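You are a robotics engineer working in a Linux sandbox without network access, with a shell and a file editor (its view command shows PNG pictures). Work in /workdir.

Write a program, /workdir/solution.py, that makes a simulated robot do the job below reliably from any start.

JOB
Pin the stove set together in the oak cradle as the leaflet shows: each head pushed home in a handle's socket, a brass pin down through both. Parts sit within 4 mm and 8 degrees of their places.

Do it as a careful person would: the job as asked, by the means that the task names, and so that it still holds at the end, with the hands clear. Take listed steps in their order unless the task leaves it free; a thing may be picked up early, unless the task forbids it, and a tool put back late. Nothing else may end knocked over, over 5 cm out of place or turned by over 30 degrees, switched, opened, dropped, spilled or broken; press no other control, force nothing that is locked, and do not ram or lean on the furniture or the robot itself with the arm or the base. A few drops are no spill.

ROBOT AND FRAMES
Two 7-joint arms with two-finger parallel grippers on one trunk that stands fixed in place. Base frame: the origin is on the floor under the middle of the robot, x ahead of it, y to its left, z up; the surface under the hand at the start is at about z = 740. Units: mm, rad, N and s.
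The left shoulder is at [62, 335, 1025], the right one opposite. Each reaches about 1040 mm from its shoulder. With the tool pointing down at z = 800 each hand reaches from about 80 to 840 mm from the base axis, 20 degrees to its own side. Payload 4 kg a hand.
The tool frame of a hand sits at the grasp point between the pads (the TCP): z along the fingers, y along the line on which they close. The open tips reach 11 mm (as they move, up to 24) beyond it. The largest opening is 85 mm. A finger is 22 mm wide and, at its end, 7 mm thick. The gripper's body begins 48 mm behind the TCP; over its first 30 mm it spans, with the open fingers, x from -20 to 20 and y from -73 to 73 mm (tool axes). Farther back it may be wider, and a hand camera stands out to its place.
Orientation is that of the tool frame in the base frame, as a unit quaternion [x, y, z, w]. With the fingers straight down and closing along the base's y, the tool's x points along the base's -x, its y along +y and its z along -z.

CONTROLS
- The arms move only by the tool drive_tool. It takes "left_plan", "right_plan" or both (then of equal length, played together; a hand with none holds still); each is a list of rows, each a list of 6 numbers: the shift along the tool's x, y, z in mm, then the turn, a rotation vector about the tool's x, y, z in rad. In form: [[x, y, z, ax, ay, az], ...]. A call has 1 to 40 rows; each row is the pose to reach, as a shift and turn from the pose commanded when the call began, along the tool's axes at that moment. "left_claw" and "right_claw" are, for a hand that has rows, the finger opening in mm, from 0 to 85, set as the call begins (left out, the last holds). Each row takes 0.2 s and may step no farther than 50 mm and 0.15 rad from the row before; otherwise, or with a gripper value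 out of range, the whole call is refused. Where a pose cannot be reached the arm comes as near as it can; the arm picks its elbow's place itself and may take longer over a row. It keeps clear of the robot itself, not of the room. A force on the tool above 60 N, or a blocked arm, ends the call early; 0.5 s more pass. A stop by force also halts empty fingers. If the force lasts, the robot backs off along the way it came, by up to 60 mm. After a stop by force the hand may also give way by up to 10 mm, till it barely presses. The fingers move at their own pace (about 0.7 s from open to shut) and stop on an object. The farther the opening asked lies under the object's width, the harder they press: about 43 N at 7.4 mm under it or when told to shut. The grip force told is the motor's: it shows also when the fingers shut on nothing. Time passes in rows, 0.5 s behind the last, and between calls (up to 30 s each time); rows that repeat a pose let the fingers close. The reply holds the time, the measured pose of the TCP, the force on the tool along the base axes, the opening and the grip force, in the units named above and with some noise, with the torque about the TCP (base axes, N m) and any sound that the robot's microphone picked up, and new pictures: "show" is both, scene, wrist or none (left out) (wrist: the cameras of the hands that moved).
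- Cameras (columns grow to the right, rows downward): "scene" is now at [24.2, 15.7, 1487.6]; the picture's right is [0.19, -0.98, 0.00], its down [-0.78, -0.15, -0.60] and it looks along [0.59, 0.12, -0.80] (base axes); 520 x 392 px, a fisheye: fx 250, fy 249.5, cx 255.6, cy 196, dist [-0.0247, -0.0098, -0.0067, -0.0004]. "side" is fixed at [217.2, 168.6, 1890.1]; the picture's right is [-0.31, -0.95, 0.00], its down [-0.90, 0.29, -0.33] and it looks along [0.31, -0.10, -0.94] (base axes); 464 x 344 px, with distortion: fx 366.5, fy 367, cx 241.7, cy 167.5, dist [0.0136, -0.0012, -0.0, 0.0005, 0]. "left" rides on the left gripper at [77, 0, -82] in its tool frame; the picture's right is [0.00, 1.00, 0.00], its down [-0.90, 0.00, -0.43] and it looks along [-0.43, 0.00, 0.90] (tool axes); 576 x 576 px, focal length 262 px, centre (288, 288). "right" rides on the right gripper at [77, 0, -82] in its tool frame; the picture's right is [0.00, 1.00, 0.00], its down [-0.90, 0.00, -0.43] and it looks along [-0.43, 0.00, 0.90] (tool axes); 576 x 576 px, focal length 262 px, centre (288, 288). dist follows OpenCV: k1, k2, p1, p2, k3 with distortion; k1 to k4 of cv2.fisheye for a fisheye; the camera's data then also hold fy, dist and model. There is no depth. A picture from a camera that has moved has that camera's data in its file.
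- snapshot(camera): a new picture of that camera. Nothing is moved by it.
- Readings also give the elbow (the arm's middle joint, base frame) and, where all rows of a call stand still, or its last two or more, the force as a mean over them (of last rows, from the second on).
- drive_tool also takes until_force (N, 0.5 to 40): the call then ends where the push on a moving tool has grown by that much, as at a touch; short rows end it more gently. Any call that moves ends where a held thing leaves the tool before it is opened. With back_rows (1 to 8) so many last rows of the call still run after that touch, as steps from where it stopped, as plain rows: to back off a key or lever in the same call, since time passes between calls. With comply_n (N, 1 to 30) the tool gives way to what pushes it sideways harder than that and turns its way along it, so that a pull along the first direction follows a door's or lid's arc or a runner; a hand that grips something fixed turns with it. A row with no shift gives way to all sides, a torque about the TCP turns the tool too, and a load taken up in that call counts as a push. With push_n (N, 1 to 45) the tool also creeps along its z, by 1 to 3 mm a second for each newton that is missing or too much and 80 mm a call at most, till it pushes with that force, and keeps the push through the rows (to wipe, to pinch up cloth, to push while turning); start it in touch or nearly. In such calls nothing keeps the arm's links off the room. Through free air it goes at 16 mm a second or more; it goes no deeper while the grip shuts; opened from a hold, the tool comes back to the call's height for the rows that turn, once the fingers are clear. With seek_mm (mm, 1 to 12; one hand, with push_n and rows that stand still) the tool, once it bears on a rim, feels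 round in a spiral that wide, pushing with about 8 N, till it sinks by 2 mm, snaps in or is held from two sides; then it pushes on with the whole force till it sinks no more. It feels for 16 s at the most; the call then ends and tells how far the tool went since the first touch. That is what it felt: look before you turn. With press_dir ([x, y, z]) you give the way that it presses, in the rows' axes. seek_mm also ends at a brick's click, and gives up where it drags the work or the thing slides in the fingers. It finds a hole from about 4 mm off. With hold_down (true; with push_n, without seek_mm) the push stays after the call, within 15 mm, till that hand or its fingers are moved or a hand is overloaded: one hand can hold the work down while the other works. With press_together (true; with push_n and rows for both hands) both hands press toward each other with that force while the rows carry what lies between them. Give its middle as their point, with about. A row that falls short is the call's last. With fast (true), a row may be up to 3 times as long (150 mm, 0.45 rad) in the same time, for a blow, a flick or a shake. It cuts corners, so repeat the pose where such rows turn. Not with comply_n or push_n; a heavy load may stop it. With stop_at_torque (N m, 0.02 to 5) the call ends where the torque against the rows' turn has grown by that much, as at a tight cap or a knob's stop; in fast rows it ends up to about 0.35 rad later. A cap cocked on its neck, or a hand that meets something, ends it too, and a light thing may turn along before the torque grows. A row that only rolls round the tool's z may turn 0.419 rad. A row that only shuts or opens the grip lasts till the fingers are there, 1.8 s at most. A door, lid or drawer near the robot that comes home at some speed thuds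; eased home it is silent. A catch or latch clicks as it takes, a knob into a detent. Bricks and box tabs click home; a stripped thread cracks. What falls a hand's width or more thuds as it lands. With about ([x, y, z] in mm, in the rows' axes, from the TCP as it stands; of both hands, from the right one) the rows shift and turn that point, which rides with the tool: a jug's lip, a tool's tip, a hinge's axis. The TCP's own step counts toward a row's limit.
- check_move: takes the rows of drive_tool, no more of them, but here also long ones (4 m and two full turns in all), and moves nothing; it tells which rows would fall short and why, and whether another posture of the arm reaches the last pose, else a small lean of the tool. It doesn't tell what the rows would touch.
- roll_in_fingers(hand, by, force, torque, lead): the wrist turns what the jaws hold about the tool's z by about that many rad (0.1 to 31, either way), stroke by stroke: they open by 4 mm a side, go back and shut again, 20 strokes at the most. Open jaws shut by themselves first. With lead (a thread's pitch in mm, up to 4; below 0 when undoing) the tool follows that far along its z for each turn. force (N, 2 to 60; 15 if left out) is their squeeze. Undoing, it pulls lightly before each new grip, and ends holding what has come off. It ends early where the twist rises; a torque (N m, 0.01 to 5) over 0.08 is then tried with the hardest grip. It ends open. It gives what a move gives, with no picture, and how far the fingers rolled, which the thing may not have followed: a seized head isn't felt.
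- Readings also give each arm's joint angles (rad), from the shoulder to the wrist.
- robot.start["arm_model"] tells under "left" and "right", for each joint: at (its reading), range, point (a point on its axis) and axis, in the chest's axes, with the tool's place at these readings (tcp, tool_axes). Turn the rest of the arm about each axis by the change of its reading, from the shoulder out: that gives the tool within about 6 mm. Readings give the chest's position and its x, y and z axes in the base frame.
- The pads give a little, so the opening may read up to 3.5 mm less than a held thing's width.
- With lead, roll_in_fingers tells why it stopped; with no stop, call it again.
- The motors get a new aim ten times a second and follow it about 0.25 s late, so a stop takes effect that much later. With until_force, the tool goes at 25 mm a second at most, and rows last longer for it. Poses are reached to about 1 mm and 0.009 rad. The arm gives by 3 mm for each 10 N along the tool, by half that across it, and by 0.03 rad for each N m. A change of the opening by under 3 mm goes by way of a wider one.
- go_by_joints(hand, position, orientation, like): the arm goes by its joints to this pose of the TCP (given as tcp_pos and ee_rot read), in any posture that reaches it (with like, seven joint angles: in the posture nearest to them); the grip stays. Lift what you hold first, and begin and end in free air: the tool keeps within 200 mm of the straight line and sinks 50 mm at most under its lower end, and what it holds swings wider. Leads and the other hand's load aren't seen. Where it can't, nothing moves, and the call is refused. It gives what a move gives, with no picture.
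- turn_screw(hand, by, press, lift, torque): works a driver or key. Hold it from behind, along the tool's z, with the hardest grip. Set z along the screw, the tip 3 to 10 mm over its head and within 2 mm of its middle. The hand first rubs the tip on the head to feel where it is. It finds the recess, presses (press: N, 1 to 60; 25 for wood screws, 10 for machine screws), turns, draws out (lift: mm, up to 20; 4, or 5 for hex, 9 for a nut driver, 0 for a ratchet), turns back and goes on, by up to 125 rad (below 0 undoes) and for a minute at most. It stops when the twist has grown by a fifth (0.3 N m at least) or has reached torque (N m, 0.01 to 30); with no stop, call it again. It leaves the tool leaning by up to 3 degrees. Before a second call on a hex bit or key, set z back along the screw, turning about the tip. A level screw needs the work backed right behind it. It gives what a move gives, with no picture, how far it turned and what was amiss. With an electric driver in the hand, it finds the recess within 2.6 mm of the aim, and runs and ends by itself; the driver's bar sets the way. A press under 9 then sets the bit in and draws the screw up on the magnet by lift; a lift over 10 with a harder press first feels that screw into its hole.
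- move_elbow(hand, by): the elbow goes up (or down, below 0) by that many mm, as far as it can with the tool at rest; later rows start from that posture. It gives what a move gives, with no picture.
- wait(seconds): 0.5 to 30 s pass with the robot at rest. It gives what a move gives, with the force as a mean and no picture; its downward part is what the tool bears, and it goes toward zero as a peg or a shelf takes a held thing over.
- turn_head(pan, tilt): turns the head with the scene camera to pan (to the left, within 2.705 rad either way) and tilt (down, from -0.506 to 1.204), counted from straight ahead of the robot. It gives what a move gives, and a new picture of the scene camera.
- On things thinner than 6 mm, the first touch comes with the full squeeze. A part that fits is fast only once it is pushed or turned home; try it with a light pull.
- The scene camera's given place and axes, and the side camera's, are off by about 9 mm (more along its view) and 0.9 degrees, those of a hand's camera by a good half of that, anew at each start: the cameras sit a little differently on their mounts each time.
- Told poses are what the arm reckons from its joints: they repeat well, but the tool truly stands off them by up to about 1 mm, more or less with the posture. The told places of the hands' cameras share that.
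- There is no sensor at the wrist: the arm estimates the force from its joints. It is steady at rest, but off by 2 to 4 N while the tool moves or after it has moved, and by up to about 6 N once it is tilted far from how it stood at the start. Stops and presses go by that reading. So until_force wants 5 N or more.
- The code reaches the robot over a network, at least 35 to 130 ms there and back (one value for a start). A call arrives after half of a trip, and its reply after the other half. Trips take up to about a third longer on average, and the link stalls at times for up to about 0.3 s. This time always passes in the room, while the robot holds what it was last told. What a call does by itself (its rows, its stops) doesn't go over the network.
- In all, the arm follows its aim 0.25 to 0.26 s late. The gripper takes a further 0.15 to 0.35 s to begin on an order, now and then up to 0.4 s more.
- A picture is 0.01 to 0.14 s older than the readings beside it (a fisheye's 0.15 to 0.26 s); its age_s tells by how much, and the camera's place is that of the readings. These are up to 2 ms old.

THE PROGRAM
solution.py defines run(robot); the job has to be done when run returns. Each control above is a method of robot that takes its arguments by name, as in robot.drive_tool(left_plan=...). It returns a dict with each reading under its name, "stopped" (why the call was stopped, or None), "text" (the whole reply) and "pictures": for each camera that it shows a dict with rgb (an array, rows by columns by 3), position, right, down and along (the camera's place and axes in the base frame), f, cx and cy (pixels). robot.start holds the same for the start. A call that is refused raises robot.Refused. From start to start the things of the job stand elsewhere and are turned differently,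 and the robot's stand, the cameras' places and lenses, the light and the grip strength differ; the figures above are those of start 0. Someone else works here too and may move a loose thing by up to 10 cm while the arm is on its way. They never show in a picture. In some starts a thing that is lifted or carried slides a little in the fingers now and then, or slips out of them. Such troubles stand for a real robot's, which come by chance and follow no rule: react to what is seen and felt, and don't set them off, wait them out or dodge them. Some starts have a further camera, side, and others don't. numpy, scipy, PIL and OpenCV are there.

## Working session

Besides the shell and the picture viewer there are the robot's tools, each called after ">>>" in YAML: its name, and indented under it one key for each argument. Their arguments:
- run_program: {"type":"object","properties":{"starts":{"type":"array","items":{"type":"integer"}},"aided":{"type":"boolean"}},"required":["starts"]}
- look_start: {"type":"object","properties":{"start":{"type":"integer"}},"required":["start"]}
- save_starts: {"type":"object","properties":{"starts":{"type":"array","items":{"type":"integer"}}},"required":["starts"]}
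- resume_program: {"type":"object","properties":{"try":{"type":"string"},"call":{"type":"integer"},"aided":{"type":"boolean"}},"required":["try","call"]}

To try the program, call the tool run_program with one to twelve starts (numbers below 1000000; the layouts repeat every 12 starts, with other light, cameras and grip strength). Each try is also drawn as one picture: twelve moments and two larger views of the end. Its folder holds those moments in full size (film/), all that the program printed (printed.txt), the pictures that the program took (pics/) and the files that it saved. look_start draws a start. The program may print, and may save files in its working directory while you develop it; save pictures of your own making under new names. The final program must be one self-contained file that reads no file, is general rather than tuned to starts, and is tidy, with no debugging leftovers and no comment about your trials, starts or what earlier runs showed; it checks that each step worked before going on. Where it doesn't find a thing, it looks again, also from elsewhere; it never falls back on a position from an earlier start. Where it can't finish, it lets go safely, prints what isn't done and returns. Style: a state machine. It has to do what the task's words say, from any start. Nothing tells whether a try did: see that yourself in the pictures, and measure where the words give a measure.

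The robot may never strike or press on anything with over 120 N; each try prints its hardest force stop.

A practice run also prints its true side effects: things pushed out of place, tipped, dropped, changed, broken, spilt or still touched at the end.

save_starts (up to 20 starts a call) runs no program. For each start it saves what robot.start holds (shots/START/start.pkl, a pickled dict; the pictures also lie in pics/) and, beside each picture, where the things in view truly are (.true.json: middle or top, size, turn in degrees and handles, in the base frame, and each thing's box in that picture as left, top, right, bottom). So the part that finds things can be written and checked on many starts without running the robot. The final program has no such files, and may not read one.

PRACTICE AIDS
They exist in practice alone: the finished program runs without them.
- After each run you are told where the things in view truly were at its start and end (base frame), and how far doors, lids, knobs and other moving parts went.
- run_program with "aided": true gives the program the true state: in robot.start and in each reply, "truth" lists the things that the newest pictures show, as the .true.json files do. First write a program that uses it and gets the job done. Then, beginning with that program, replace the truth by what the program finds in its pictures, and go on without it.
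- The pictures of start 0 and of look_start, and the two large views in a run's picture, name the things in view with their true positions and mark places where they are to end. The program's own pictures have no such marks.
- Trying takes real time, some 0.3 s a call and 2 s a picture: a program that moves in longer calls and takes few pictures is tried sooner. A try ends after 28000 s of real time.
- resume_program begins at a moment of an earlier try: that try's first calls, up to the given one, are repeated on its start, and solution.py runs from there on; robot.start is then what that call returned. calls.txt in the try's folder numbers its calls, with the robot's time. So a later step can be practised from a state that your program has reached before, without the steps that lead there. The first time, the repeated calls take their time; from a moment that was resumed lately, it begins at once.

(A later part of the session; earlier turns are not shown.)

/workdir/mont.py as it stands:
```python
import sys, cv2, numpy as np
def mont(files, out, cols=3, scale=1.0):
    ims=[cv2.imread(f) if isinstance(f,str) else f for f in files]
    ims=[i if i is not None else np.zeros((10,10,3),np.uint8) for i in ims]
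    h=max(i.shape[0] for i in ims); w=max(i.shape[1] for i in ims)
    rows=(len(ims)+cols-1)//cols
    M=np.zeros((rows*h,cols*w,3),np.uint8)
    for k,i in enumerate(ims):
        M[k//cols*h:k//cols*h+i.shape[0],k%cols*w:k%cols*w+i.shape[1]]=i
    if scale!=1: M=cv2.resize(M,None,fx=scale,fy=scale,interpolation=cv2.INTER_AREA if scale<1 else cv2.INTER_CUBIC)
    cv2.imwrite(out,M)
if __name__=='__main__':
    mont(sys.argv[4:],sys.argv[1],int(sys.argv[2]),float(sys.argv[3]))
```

>>> run_program:
  starts: [0]
  aided: true

```text
start 0: the program ran to its end; ended at 45 s after 50 calls; force stops 0; side effects: none; picture: runs/002_start0/film.png
truly, at the start (base frame, mm): socket handle middle [696.0, -196.0, 751.0], turned 2.0 degrees; poker head middle [433.0, 380.0, 749.0], turned -72.0 degrees; brass pin middle [512.0, -226.0, 770.0], turned -90.0 degrees; socket handle middle [677.0, -272.0, 751.0], turned -6.0 degrees; shovel head middle [629.0, 377.0, 752.0], turned -86.0 degrees; brass pin middle [512.0, -269.0, 771.0], turned -90.0 degrees; socket handle middle [604.0, -382.0, 751.0], turned -5.0 degrees; stove broom head middle [802.0, 537.0, 752.0], turned -87.0 degrees; brass pin middle [513.0, -314.0, 771.0], turned -90.0 degrees
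truly, at the end (base frame, mm): socket handle middle [696.0, -196.0, 751.0], turned 2.0 degrees; poker head middle [433.0, 380.0, 749.0], turned -72.0 degrees; brass pin middle [512.0, -226.0, 770.0], turned -90.0 degrees; socket handle middle [677.0, -272.0, 751.0], turned -6.0 degrees; shovel head middle [629.0, 377.0, 752.0], turned -86.0 degrees; brass pin middle [512.0, -269.0, 771.0], turned -90.0 degrees; socket handle middle [604.0, -382.0, 751.0], turned -5.0 degrees; stove broom head middle [802.0, 537.0, 752.0], turned -87.0 degrees; brass pin middle [513.0, -314.0, 771.0], turned -90.0 degrees; stove set leaflet middle [929.0, 60.0, 873.0], turned -90.0 degrees
 190.  1007.5] -> [ 877.2  190.2 1007.1] rot err 0.004 F [-1.8, -1.6, -0.1] w 85.1 None t 4.3
left go [ 877.7  100.  1007.5] -> [ 876.1  119.6 1006.5] rot err 0.009 F [1.1, -1.5, -1.0] w 85.1 None t 6.1
left go [ 877.7   10.  1007.5] -> [ 874.2  108.3 1005.5] rot err 0.013 F [-1.0, -1.5, 0.0] w 85.1 None t 7.3
left go [ 877.7  -70.  1007.5] -> [ 872.8   97.7 1005.1] rot err 0.018 F [-0.6, 1.2, -0.6] w 85.1 None t 8.6
left go [842.7 -70.  917.5] -> [858.4  31.  969.9] rot err 0.020 F [-1.2, -1.0, -0.9] w 85.1 None t 11.4
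left go [842.7  10.  917.5] -> [843.4  10.6 917.4] rot err 0.003 F [-0.7, -1.8, 0.3] w 85.1 None t 12.9
left go [842.7 100.  917.5] -> [842.2  99.7 917.1] rot err 0.007 F [0.7, 0.3, 0.6] w 85.1 None t 14.5
left go [842.7 190.  917.5] -> [842.2 190.1 918.6] rot err 0.004 F [0.8, -1.7, 0.6] w 85.1 None t 16.1
left go [644.3  50.  946.6] -> [718.  102.5 935. ] rot err 0.331 F [1.0, 0.1, -1.2] w 85.1 None t 18.2
left go [685.1  50.  893.1] -> [715.5 101.6 933.2] rot err 0.410 F [-1.2, -0.2, -1.5] w 85.1 None t 19.3
left go [661.6 150.  825.9] -> [661.6 149.7 825.8] rot err 0.003 F [-0.3, -0.3, -0.1] w 85.1 None t 21.3
left go [661.6  50.  825.9] -> [661.1  50.1 827.3] rot err 0.003 F [2.0, 0.5, -1.2] w 85.1 None t 22.9
left go [661.6 -50.  825.9] -> [659.6   6.8 825.9] rot err 0.008 F [-0.7, -1.5, -0.7] w 85.1 None t 24.7
left go [761.6 150.  825.9] -> [668.   20.5 825.6] rot err 0.010 F [-0.9, -2.0, -0.4] w 85.1 None t 26.0
left go [761.6  50.  825.9] -> [669.3  21.7 826. ] rot err 0.014 F [0.9, -1.1, 0.3] w 85.1 None t 27.1
left go [761.6 -50.  825.9] -> [670.2  21.  825.2] rot err 0.017 F [-0.6, -0.6, -1.5] w 85.1 None t 28.4
left go [677. 380. 918.] -> [676.4 380.1 918.5] rot err 0.004 F [0.9, 0.3, 0.0] w 85.1 None t 31.6
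left go [477. 380. 818.] -> [477.1 379.5 819. ] rot err 0.002 F [-0.9, -1.2, 0.0] w 85.1 None t 33.6
left go [677. 380. 818.] -> [676.7 380.7 817.1] rot err 0.007 F [-0.5, -1.6, 0.8] w 85.1 None t 35.6
left go [847. 520. 818.] -> [757.8 445.8 818.3] rot err 0.003 F [-1.4, -1.3, -0.6] w 85.1 None t 37.3
right go [ 677. -280.  918.] -> [ 676.8 -280.5  916.5] rot err 0.003 F [0.9, 0.7, 0.6] w 85.1 None t 39.3
right go [ 647. -380.  808.] -> [ 646.9 -379.6  808.7] rot err 0.002 F [-0.3, 1.0, 3.2] w 85.1 None t 41.0
right go [ 707. -240.  808.] -> [ 706.4 -239.6  808.3] rot err 0.003 F [-1.0, -0.2, 1.4] w 85.1 None t 42.6
right go [ 547. -270.  838.] -> [ 547.4 -270.9  838.5] rot err 0.004 F [-0.6, 0.2, 1.6] w 85.1 None t 44.5
```

```bash
cd /workdir; ls -R runs/002_start0 | head -100; head -c 3000 runs/002_start0/printed.txt; head -30 runs/002_start0/calls.txt
```

```text
runs/002_start0:
calls.txt
film
film.png
pics
printed.txt
shots.pkl
solution.py

runs/002_start0/film:
00_0s.png
01_6s.png
02_6s.png
03_11s.png
04_18s.png
05_25s.png
06_25s.png
07_32s.png
08_37s.png
09_43s.png
10_43s.png
11_45s.png

runs/002_start0/pics:
000_left.json
000_left.png
000_right.json
000_right.png
000_scene.json
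000_scene.png
000_side.json
000_side.png
002_left.json
002_left.png
004_left.json
004_left.png
007_left.json
007_left.png
009_left.json
009_left.png
011_left.json
011_left.png
014_left.json
014_left.png
016_left.json
016_left.png
018_left.json
018_left.png
020_left.json
020_left.png
023_left.json
023_left.png
025_left.json
025_left.png
027_left.json
027_left.png
029_left.json
029_left.png
032_left.json
032_left.png
034_left.json
034_left.png
036_left.json
036_left.png
038_left.json
038_left.png
041_left.json
041_left.png
043_left.json
043_left.png
045_left.json
045_left.png
048_left.json
048_left.png
050_right.json
050_right.png
052_right.json
052_right.png
055_right.json
055_right.png
057_right.json
057_right.png
left go [ 797.7   60.  1017.5] -> [ 798.2   60.1 1017.3] rot err 0.004 F [-0.2, -0.2, 0.3] w 85.1 None t 2.7
taken
dict_keys(['stopped', 'text', 'taken', 'truth', 'pictures'])
left go [ 877.7  190.  1007.5] -> [ 877.2  190.2 1007.1] rot err 0.004 F [-1.8, -1.6, -0.1] w 85.1 None t 4.3
left go [ 877.7  100.  1007.5] -> [ 876.1  119.6 1006.5] rot err 0.009 F [1.1, -1.5, -1.0] w 85.1 None t 6.1
left go [ 877.7   10.  1007.5] -> [ 874.2  108.3 1005.5] rot err 0.013 F [-1.0, -1.5, 0.0] w 85.1 None t 7.3
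left go [ 877.7  -70.  1007.5] -> [ 872.8   97.7 1005.1] rot err 0.018 F [-0.6, 1.2, -0.6] w 85.1 None t 8.6
left go [842.7 -70.  917.5] -> [858.4  31.  969.9] rot err 0.020 F [-1.2, -1.0, -0.9] w 85.1 None t 11.4
left go [842.7  10.  917.5] -> [843.4  10.6 917.4] rot err 0.003 F [-0.7, -1.8, 0.3] w 85.1 None t 12.9
left go [842.7 100.  917.5] -> [842.2  99.7 917.1] rot err 0.007 F [0.7, 0.3, 0.6] w 85.1 None t 14.5
left go [842.7 190.  917.5] -> [842.2 190.1 918.6] rot err 0.004 F [0.8, -1.7, 0.6] w 85.1 None t 16.1
left go [644.3  50.  946.6] -> [718.  102.5 935. ] rot err 0.331 F [1.0, 0.1, -1.2] w 85.1 None t 18.2
left go [685.1  50.  893.1] -> [715.5 101.6 933.2] rot err 0.410 F [-1.2, -0.2, -1.5] w 85.1 None t 19.3
left go [661.6 150.  825.9] -> [661.6 149.7 825.8] rot err 0.003 F [-0.3, -0.3, -0.1] w 85.1 None t 21.3
left go [661.6  50.  825.9] -> [661.1  50.1 827.3] rot err 0.003 F [2.0, 0.5, -1.2] w 85.1 None t 22.9
left go [661.6 -50.  825.9] -> [659.6   6.8 825.9] rot err 0.008 F [-0.7, -1.5, -0.7] w 85.1 None t 24.7
left go [761.6 150.  825.9] -> [668.   20.5 825.6] rot err 0.010 F [-0.9, -2.0, -0.4] w 85.1 None t 26.0
left go [761.6  50.  825.9] -> [669.3  21.7 826. ] rot err 0.014 F [0.9, -1.1, 0.3] w 85.1 None t 27.1
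left go [761.6 -50.  825.9] -> [670.2  21.  825.2] rot err 0.017 F [-0.6, -0.6, -1.5] w 85.1 None t 28.4
left go [677. 380. 918.] -> [676.4 380.1 918.5] rot err 0.004 F [0.9, 0.3, 0.0] w 85.1 None t 31.6
left go [477. 380. 818.] -> [477.1 379.5 819. ] rot err 0.002 F [-0.9, -1.2, 0.0] w 85.1 None t 33.6
left go [677. 380. 818.] -> [676.7 380.7 817.1] rot err 0.007 F [-0.5, -1.6, 0.8] w 85.1 None t 35.6
left go [847. 520. 818.] -> [757.8 445.8 818.3] rot err 0.003 F [-1.4, -1.3, -0.6] w 85.1 None t 37.3
right go [ 677. -280.  918.] -> [ 676.8 -280.5  916.5] rot err 0.003 F [0.9, 0.7, 0.6] w 85.1 None t 39.3
right go [ 647. -380.  808.] -> [ 646.9 -379.6  808.7] rot err 0.002 F [-0.3, 1.0, 3.2] w 85.1 None t 41.0
right go [ 707. -240.  808.] -> [ 706.4 -239.6  808.3] rot err 0.003 F [-1.0, -0.2, 1.4] w 85.1 None t 42.6
right go [ 547. -270.  838.] -> [ 547.4 -270.9  838.5] rot err 0.004 F [-0.6, 0.2, 1.6] w 85.1 None t 44.5
1 2.7 s drive_tool
2 2.8 s snapshot
3 4.3 s drive_tool
4 4.4 s snapshot
5 6.1 s drive_tool
6 6.2 s snapshot
7 7.3 s drive_tool
8 7.4 s snapshot
9 8.6 s drive_tool
10 8.7 s snapshot
11 11.4 s drive_tool
12 11.5 s snapshot
13 12.9 s drive_tool
14 13.0 s snapshot
15 14.5 s drive_tool
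16 14.5 s snapshot
17 16.1 s drive_tool
18 16.1 s snapshot
19 18.2 s drive_tool
20 18.3 s snapshot
21 19.3 s drive_tool
22 19.3 s snapshot
23 21.3 s drive_tool
24 21.3 s snapshot
25 22.9 s drive_tool
26 22.9 s snapshot
27 24.7 s drive_tool
28 24.7 s snapshot
29 26.0 s drive_tool
30 26.0 s snapshot
```

View /workdir/runs/002_start0/film.png

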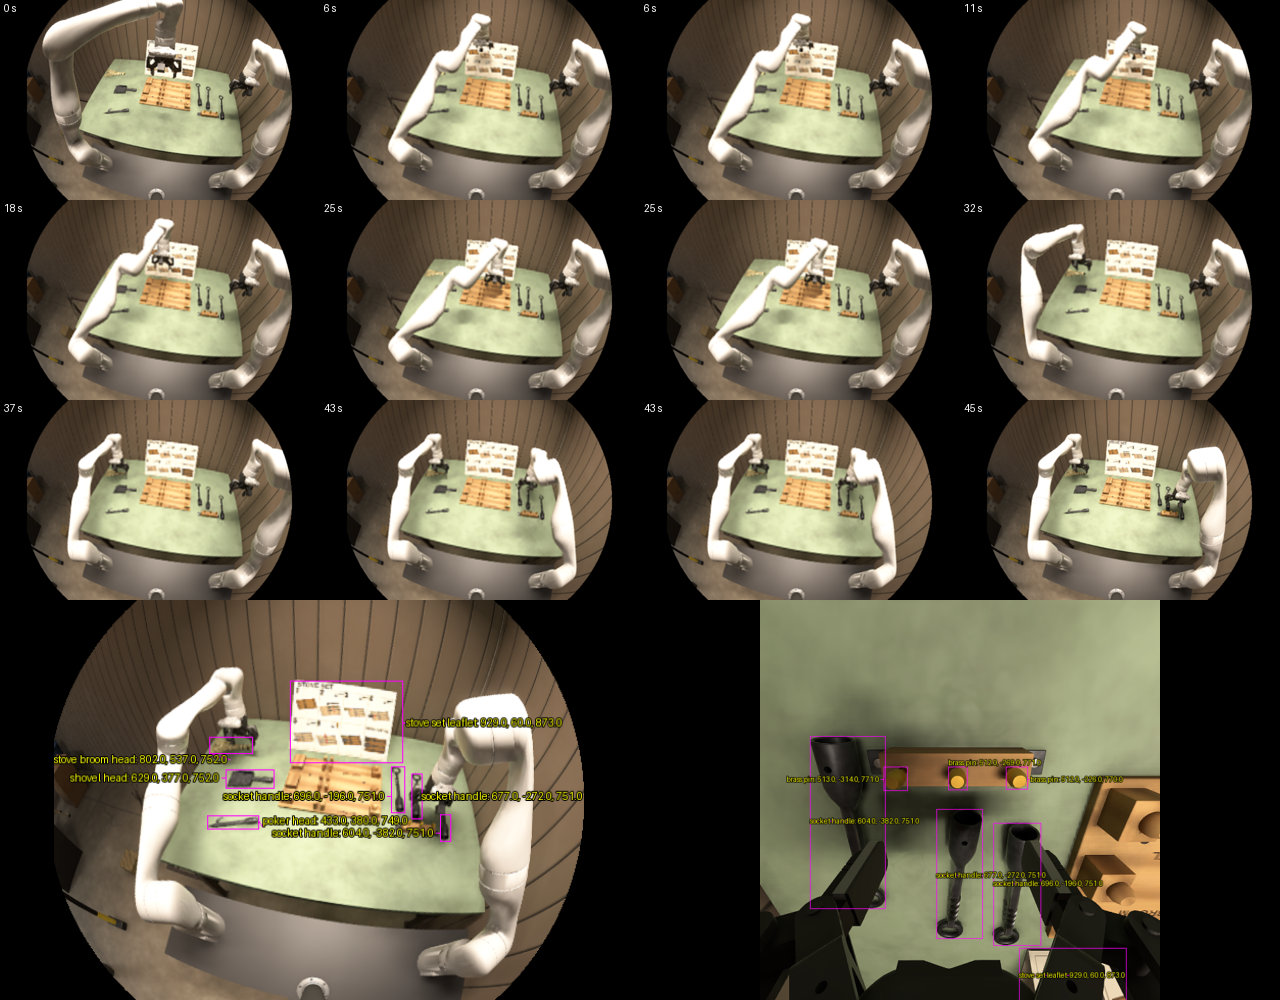

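```bash
cd /workdir; python3 - <<'E'
import cv2
from mont import mont
P='runs/002_start0/pics/'
def L(n): return cv2.rotate(cv2.imread(P+n+'.png'),cv2.ROTATE_180)
mont([L('002_left'),L('004_left'),L('011_left'),L('014_left')],'v/a.png',2,1.6)
mont([L('016_left'),L('018_left'),L('020_left'),L('023_left')],'v/b.png',2,1.6)
E
```

```text
(no output)
```

View /workdir/v/a.png

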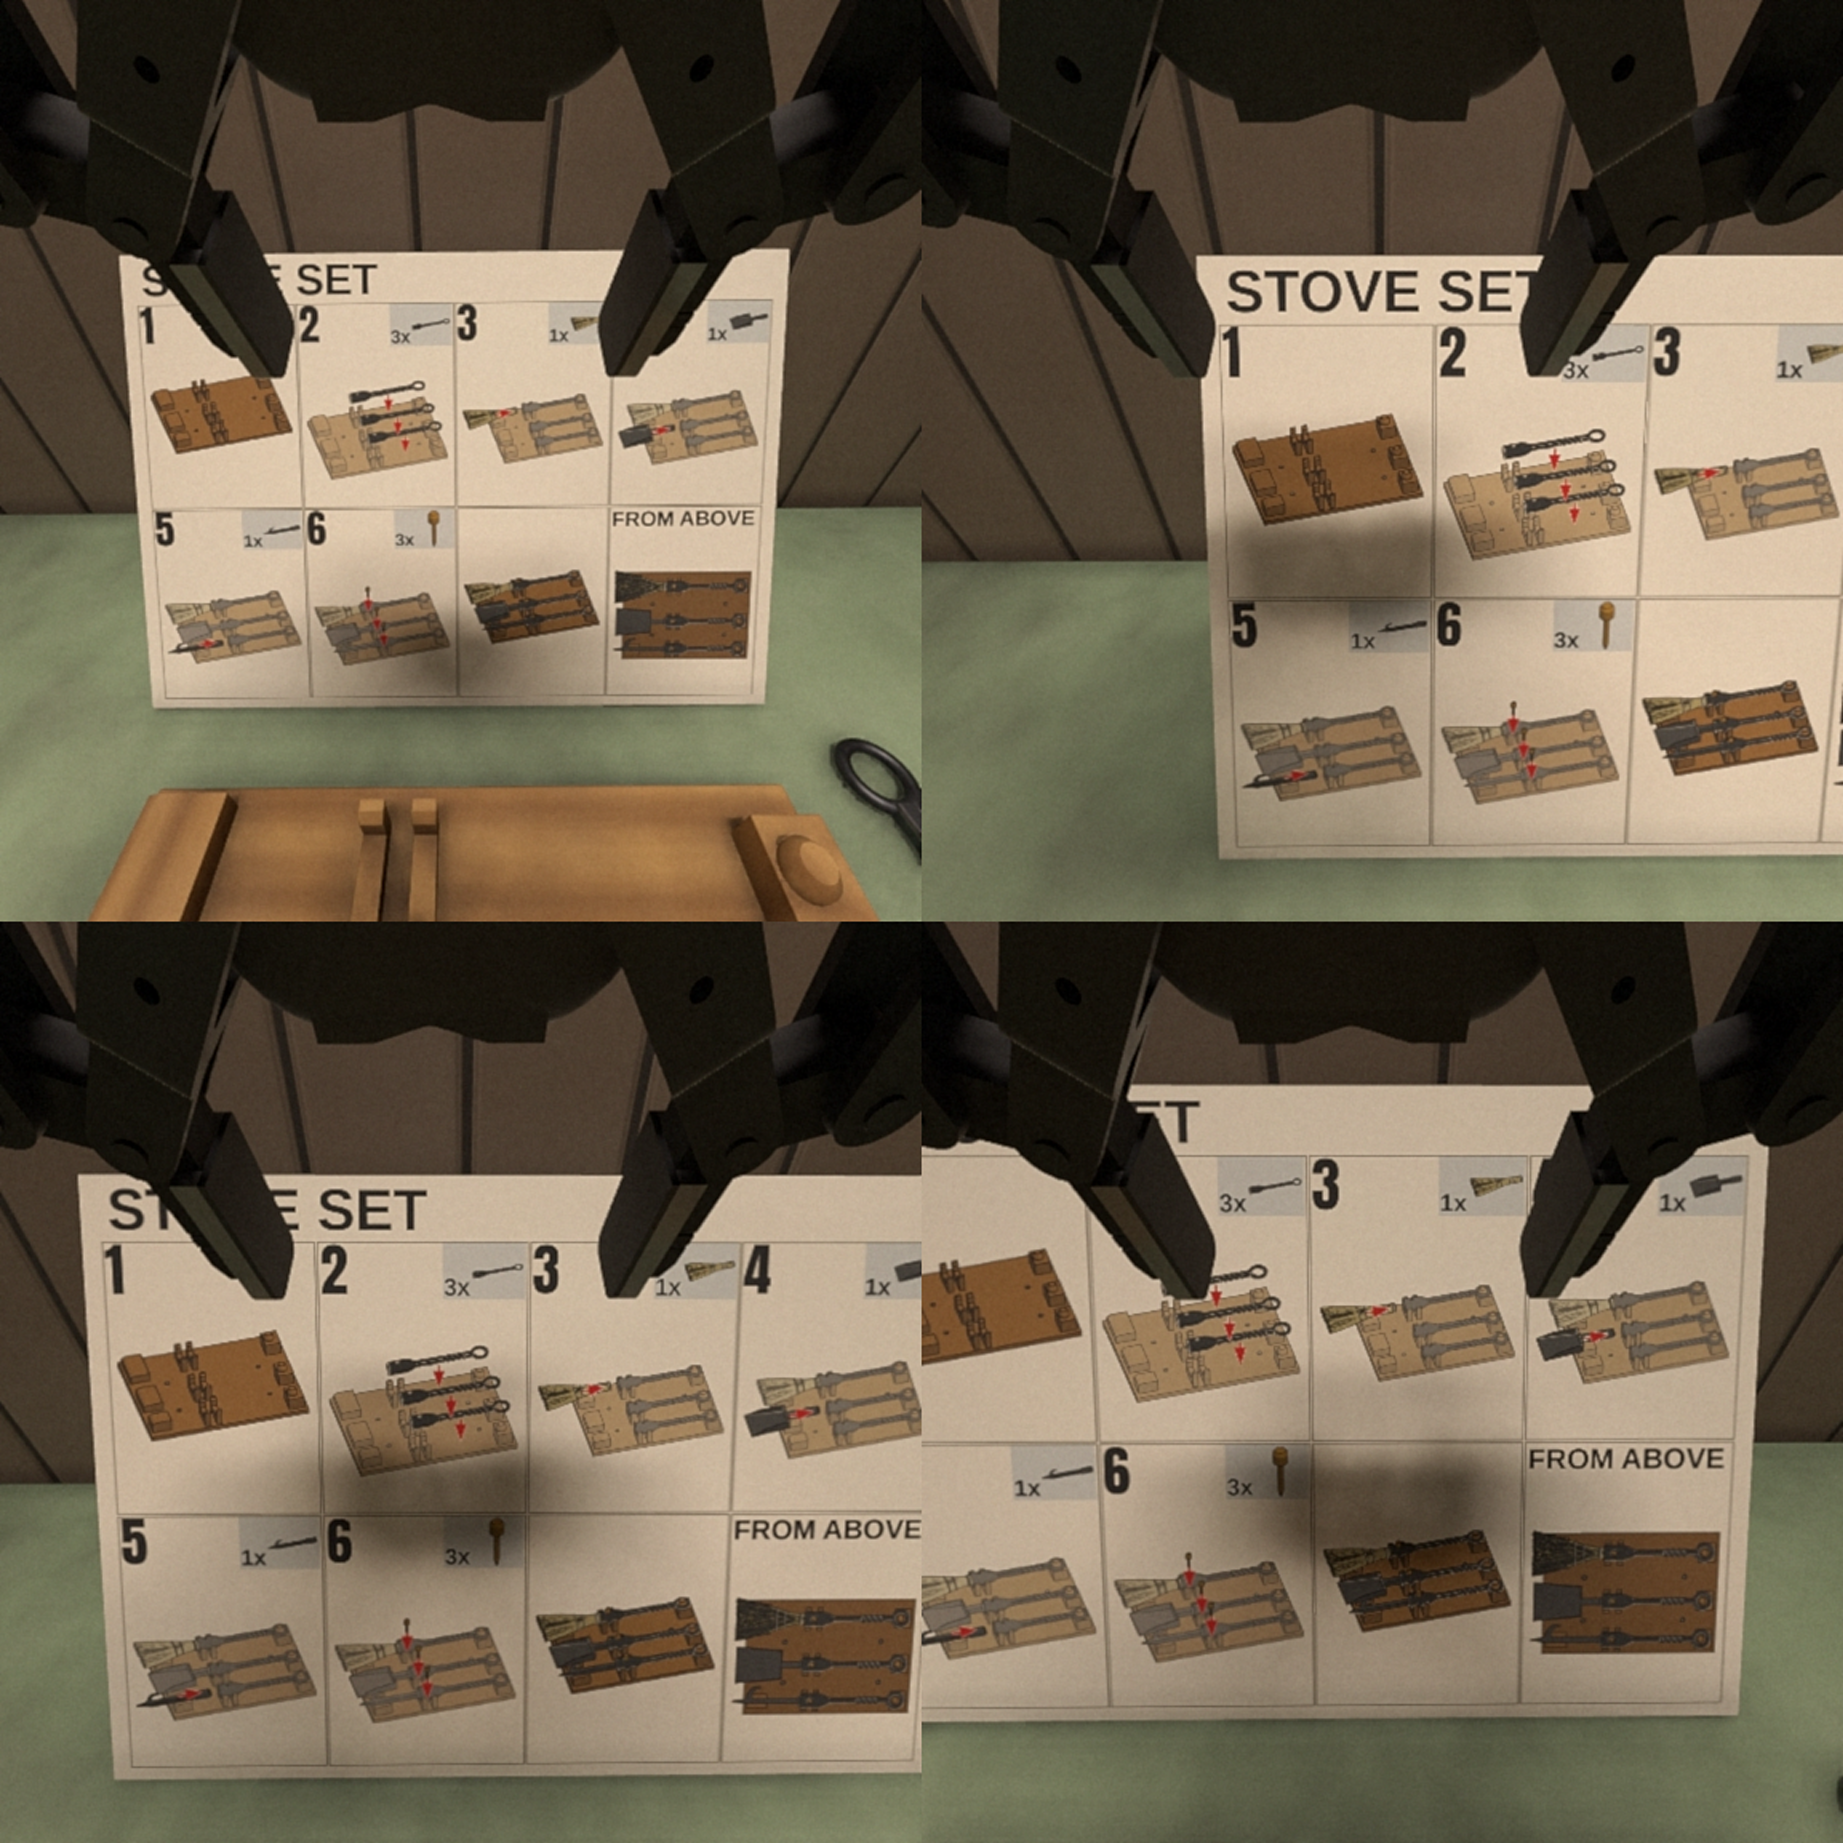

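View /workdir/v/b.png

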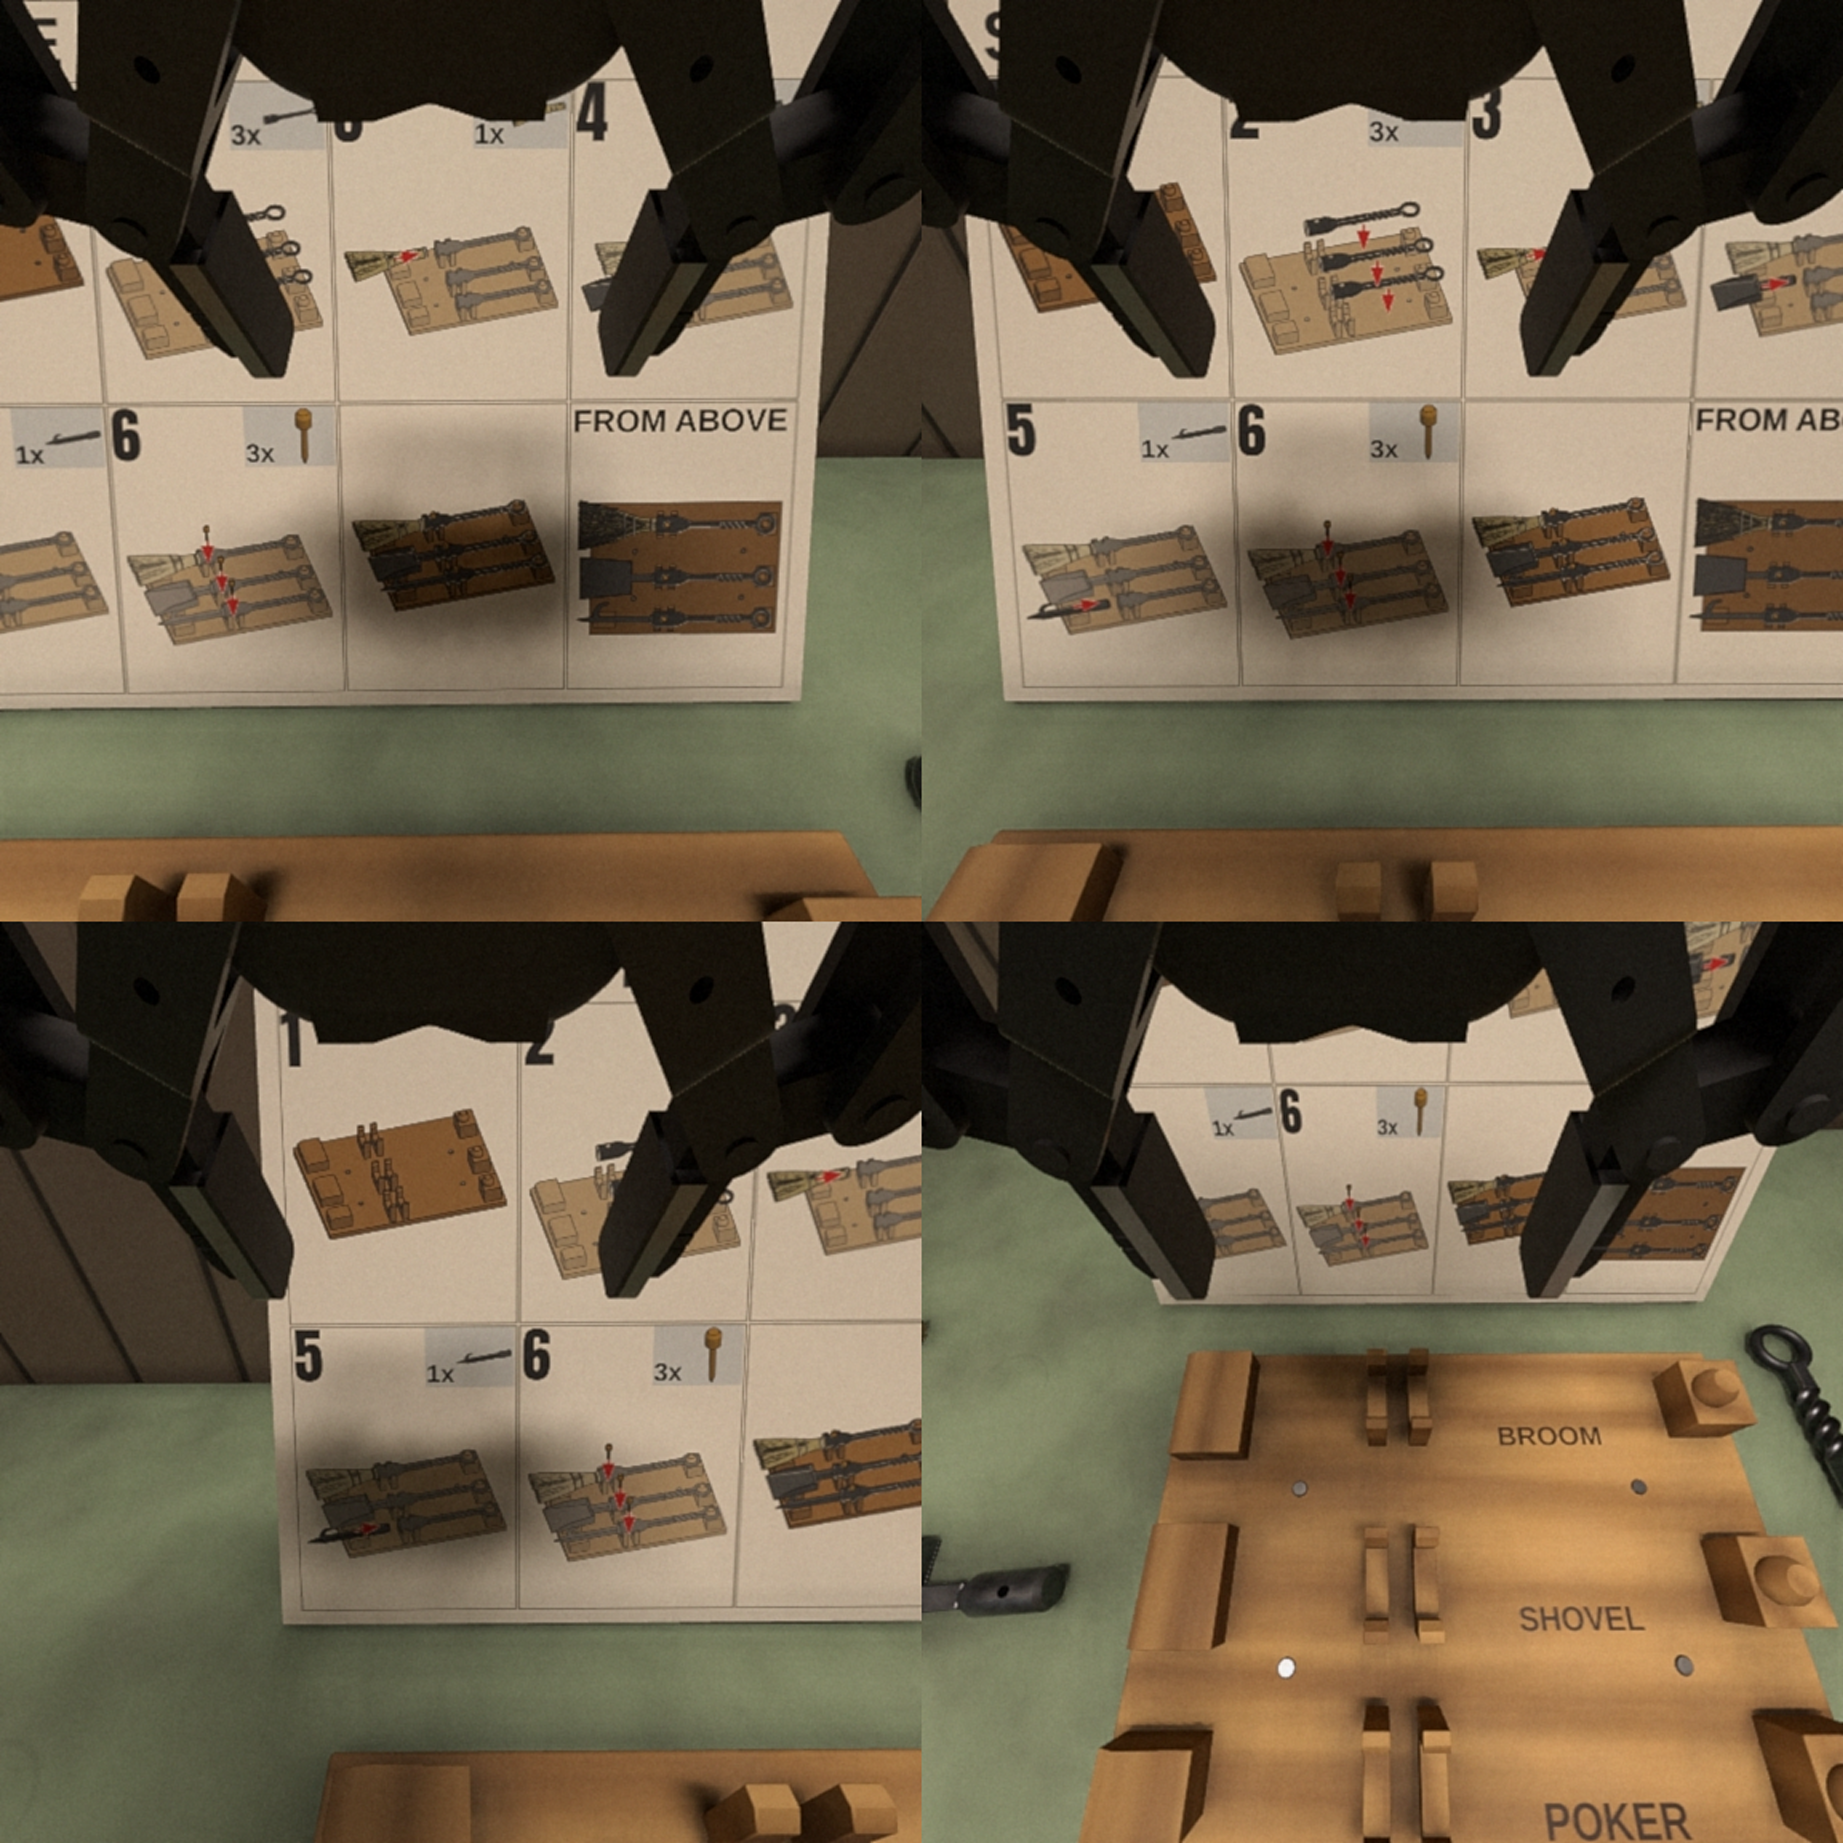

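```bash
cd /workdir; python3 - <<'E'
import cv2
from mont import mont
P='runs/002_start0/pics/'
def L(n): return cv2.rotate(cv2.imread(P+n+'.png'),cv2.ROTATE_180)
mont([L('027_left')[150:],L('029_left')[150:],L('032_left')[150:],L('041_left')[150:]],'v/a.png',2,1.6)
import numpy as np
def G(i): return (255*(i/255.)**0.7).astype(np.uint8)
mont([G(L(n)[150:]) for n in ('043_left','045_left','048_left','052_right','055_right','057_right')],'v/b.png',2,1.5)
im=L('016_left')[300:410,350:500]
cv2.imwrite('v/c.png',G(cv2.resize(im,None,fx=6,fy=6,interpolation=cv2.INTER_CUBIC)))
E
```

```text
(no output)
```

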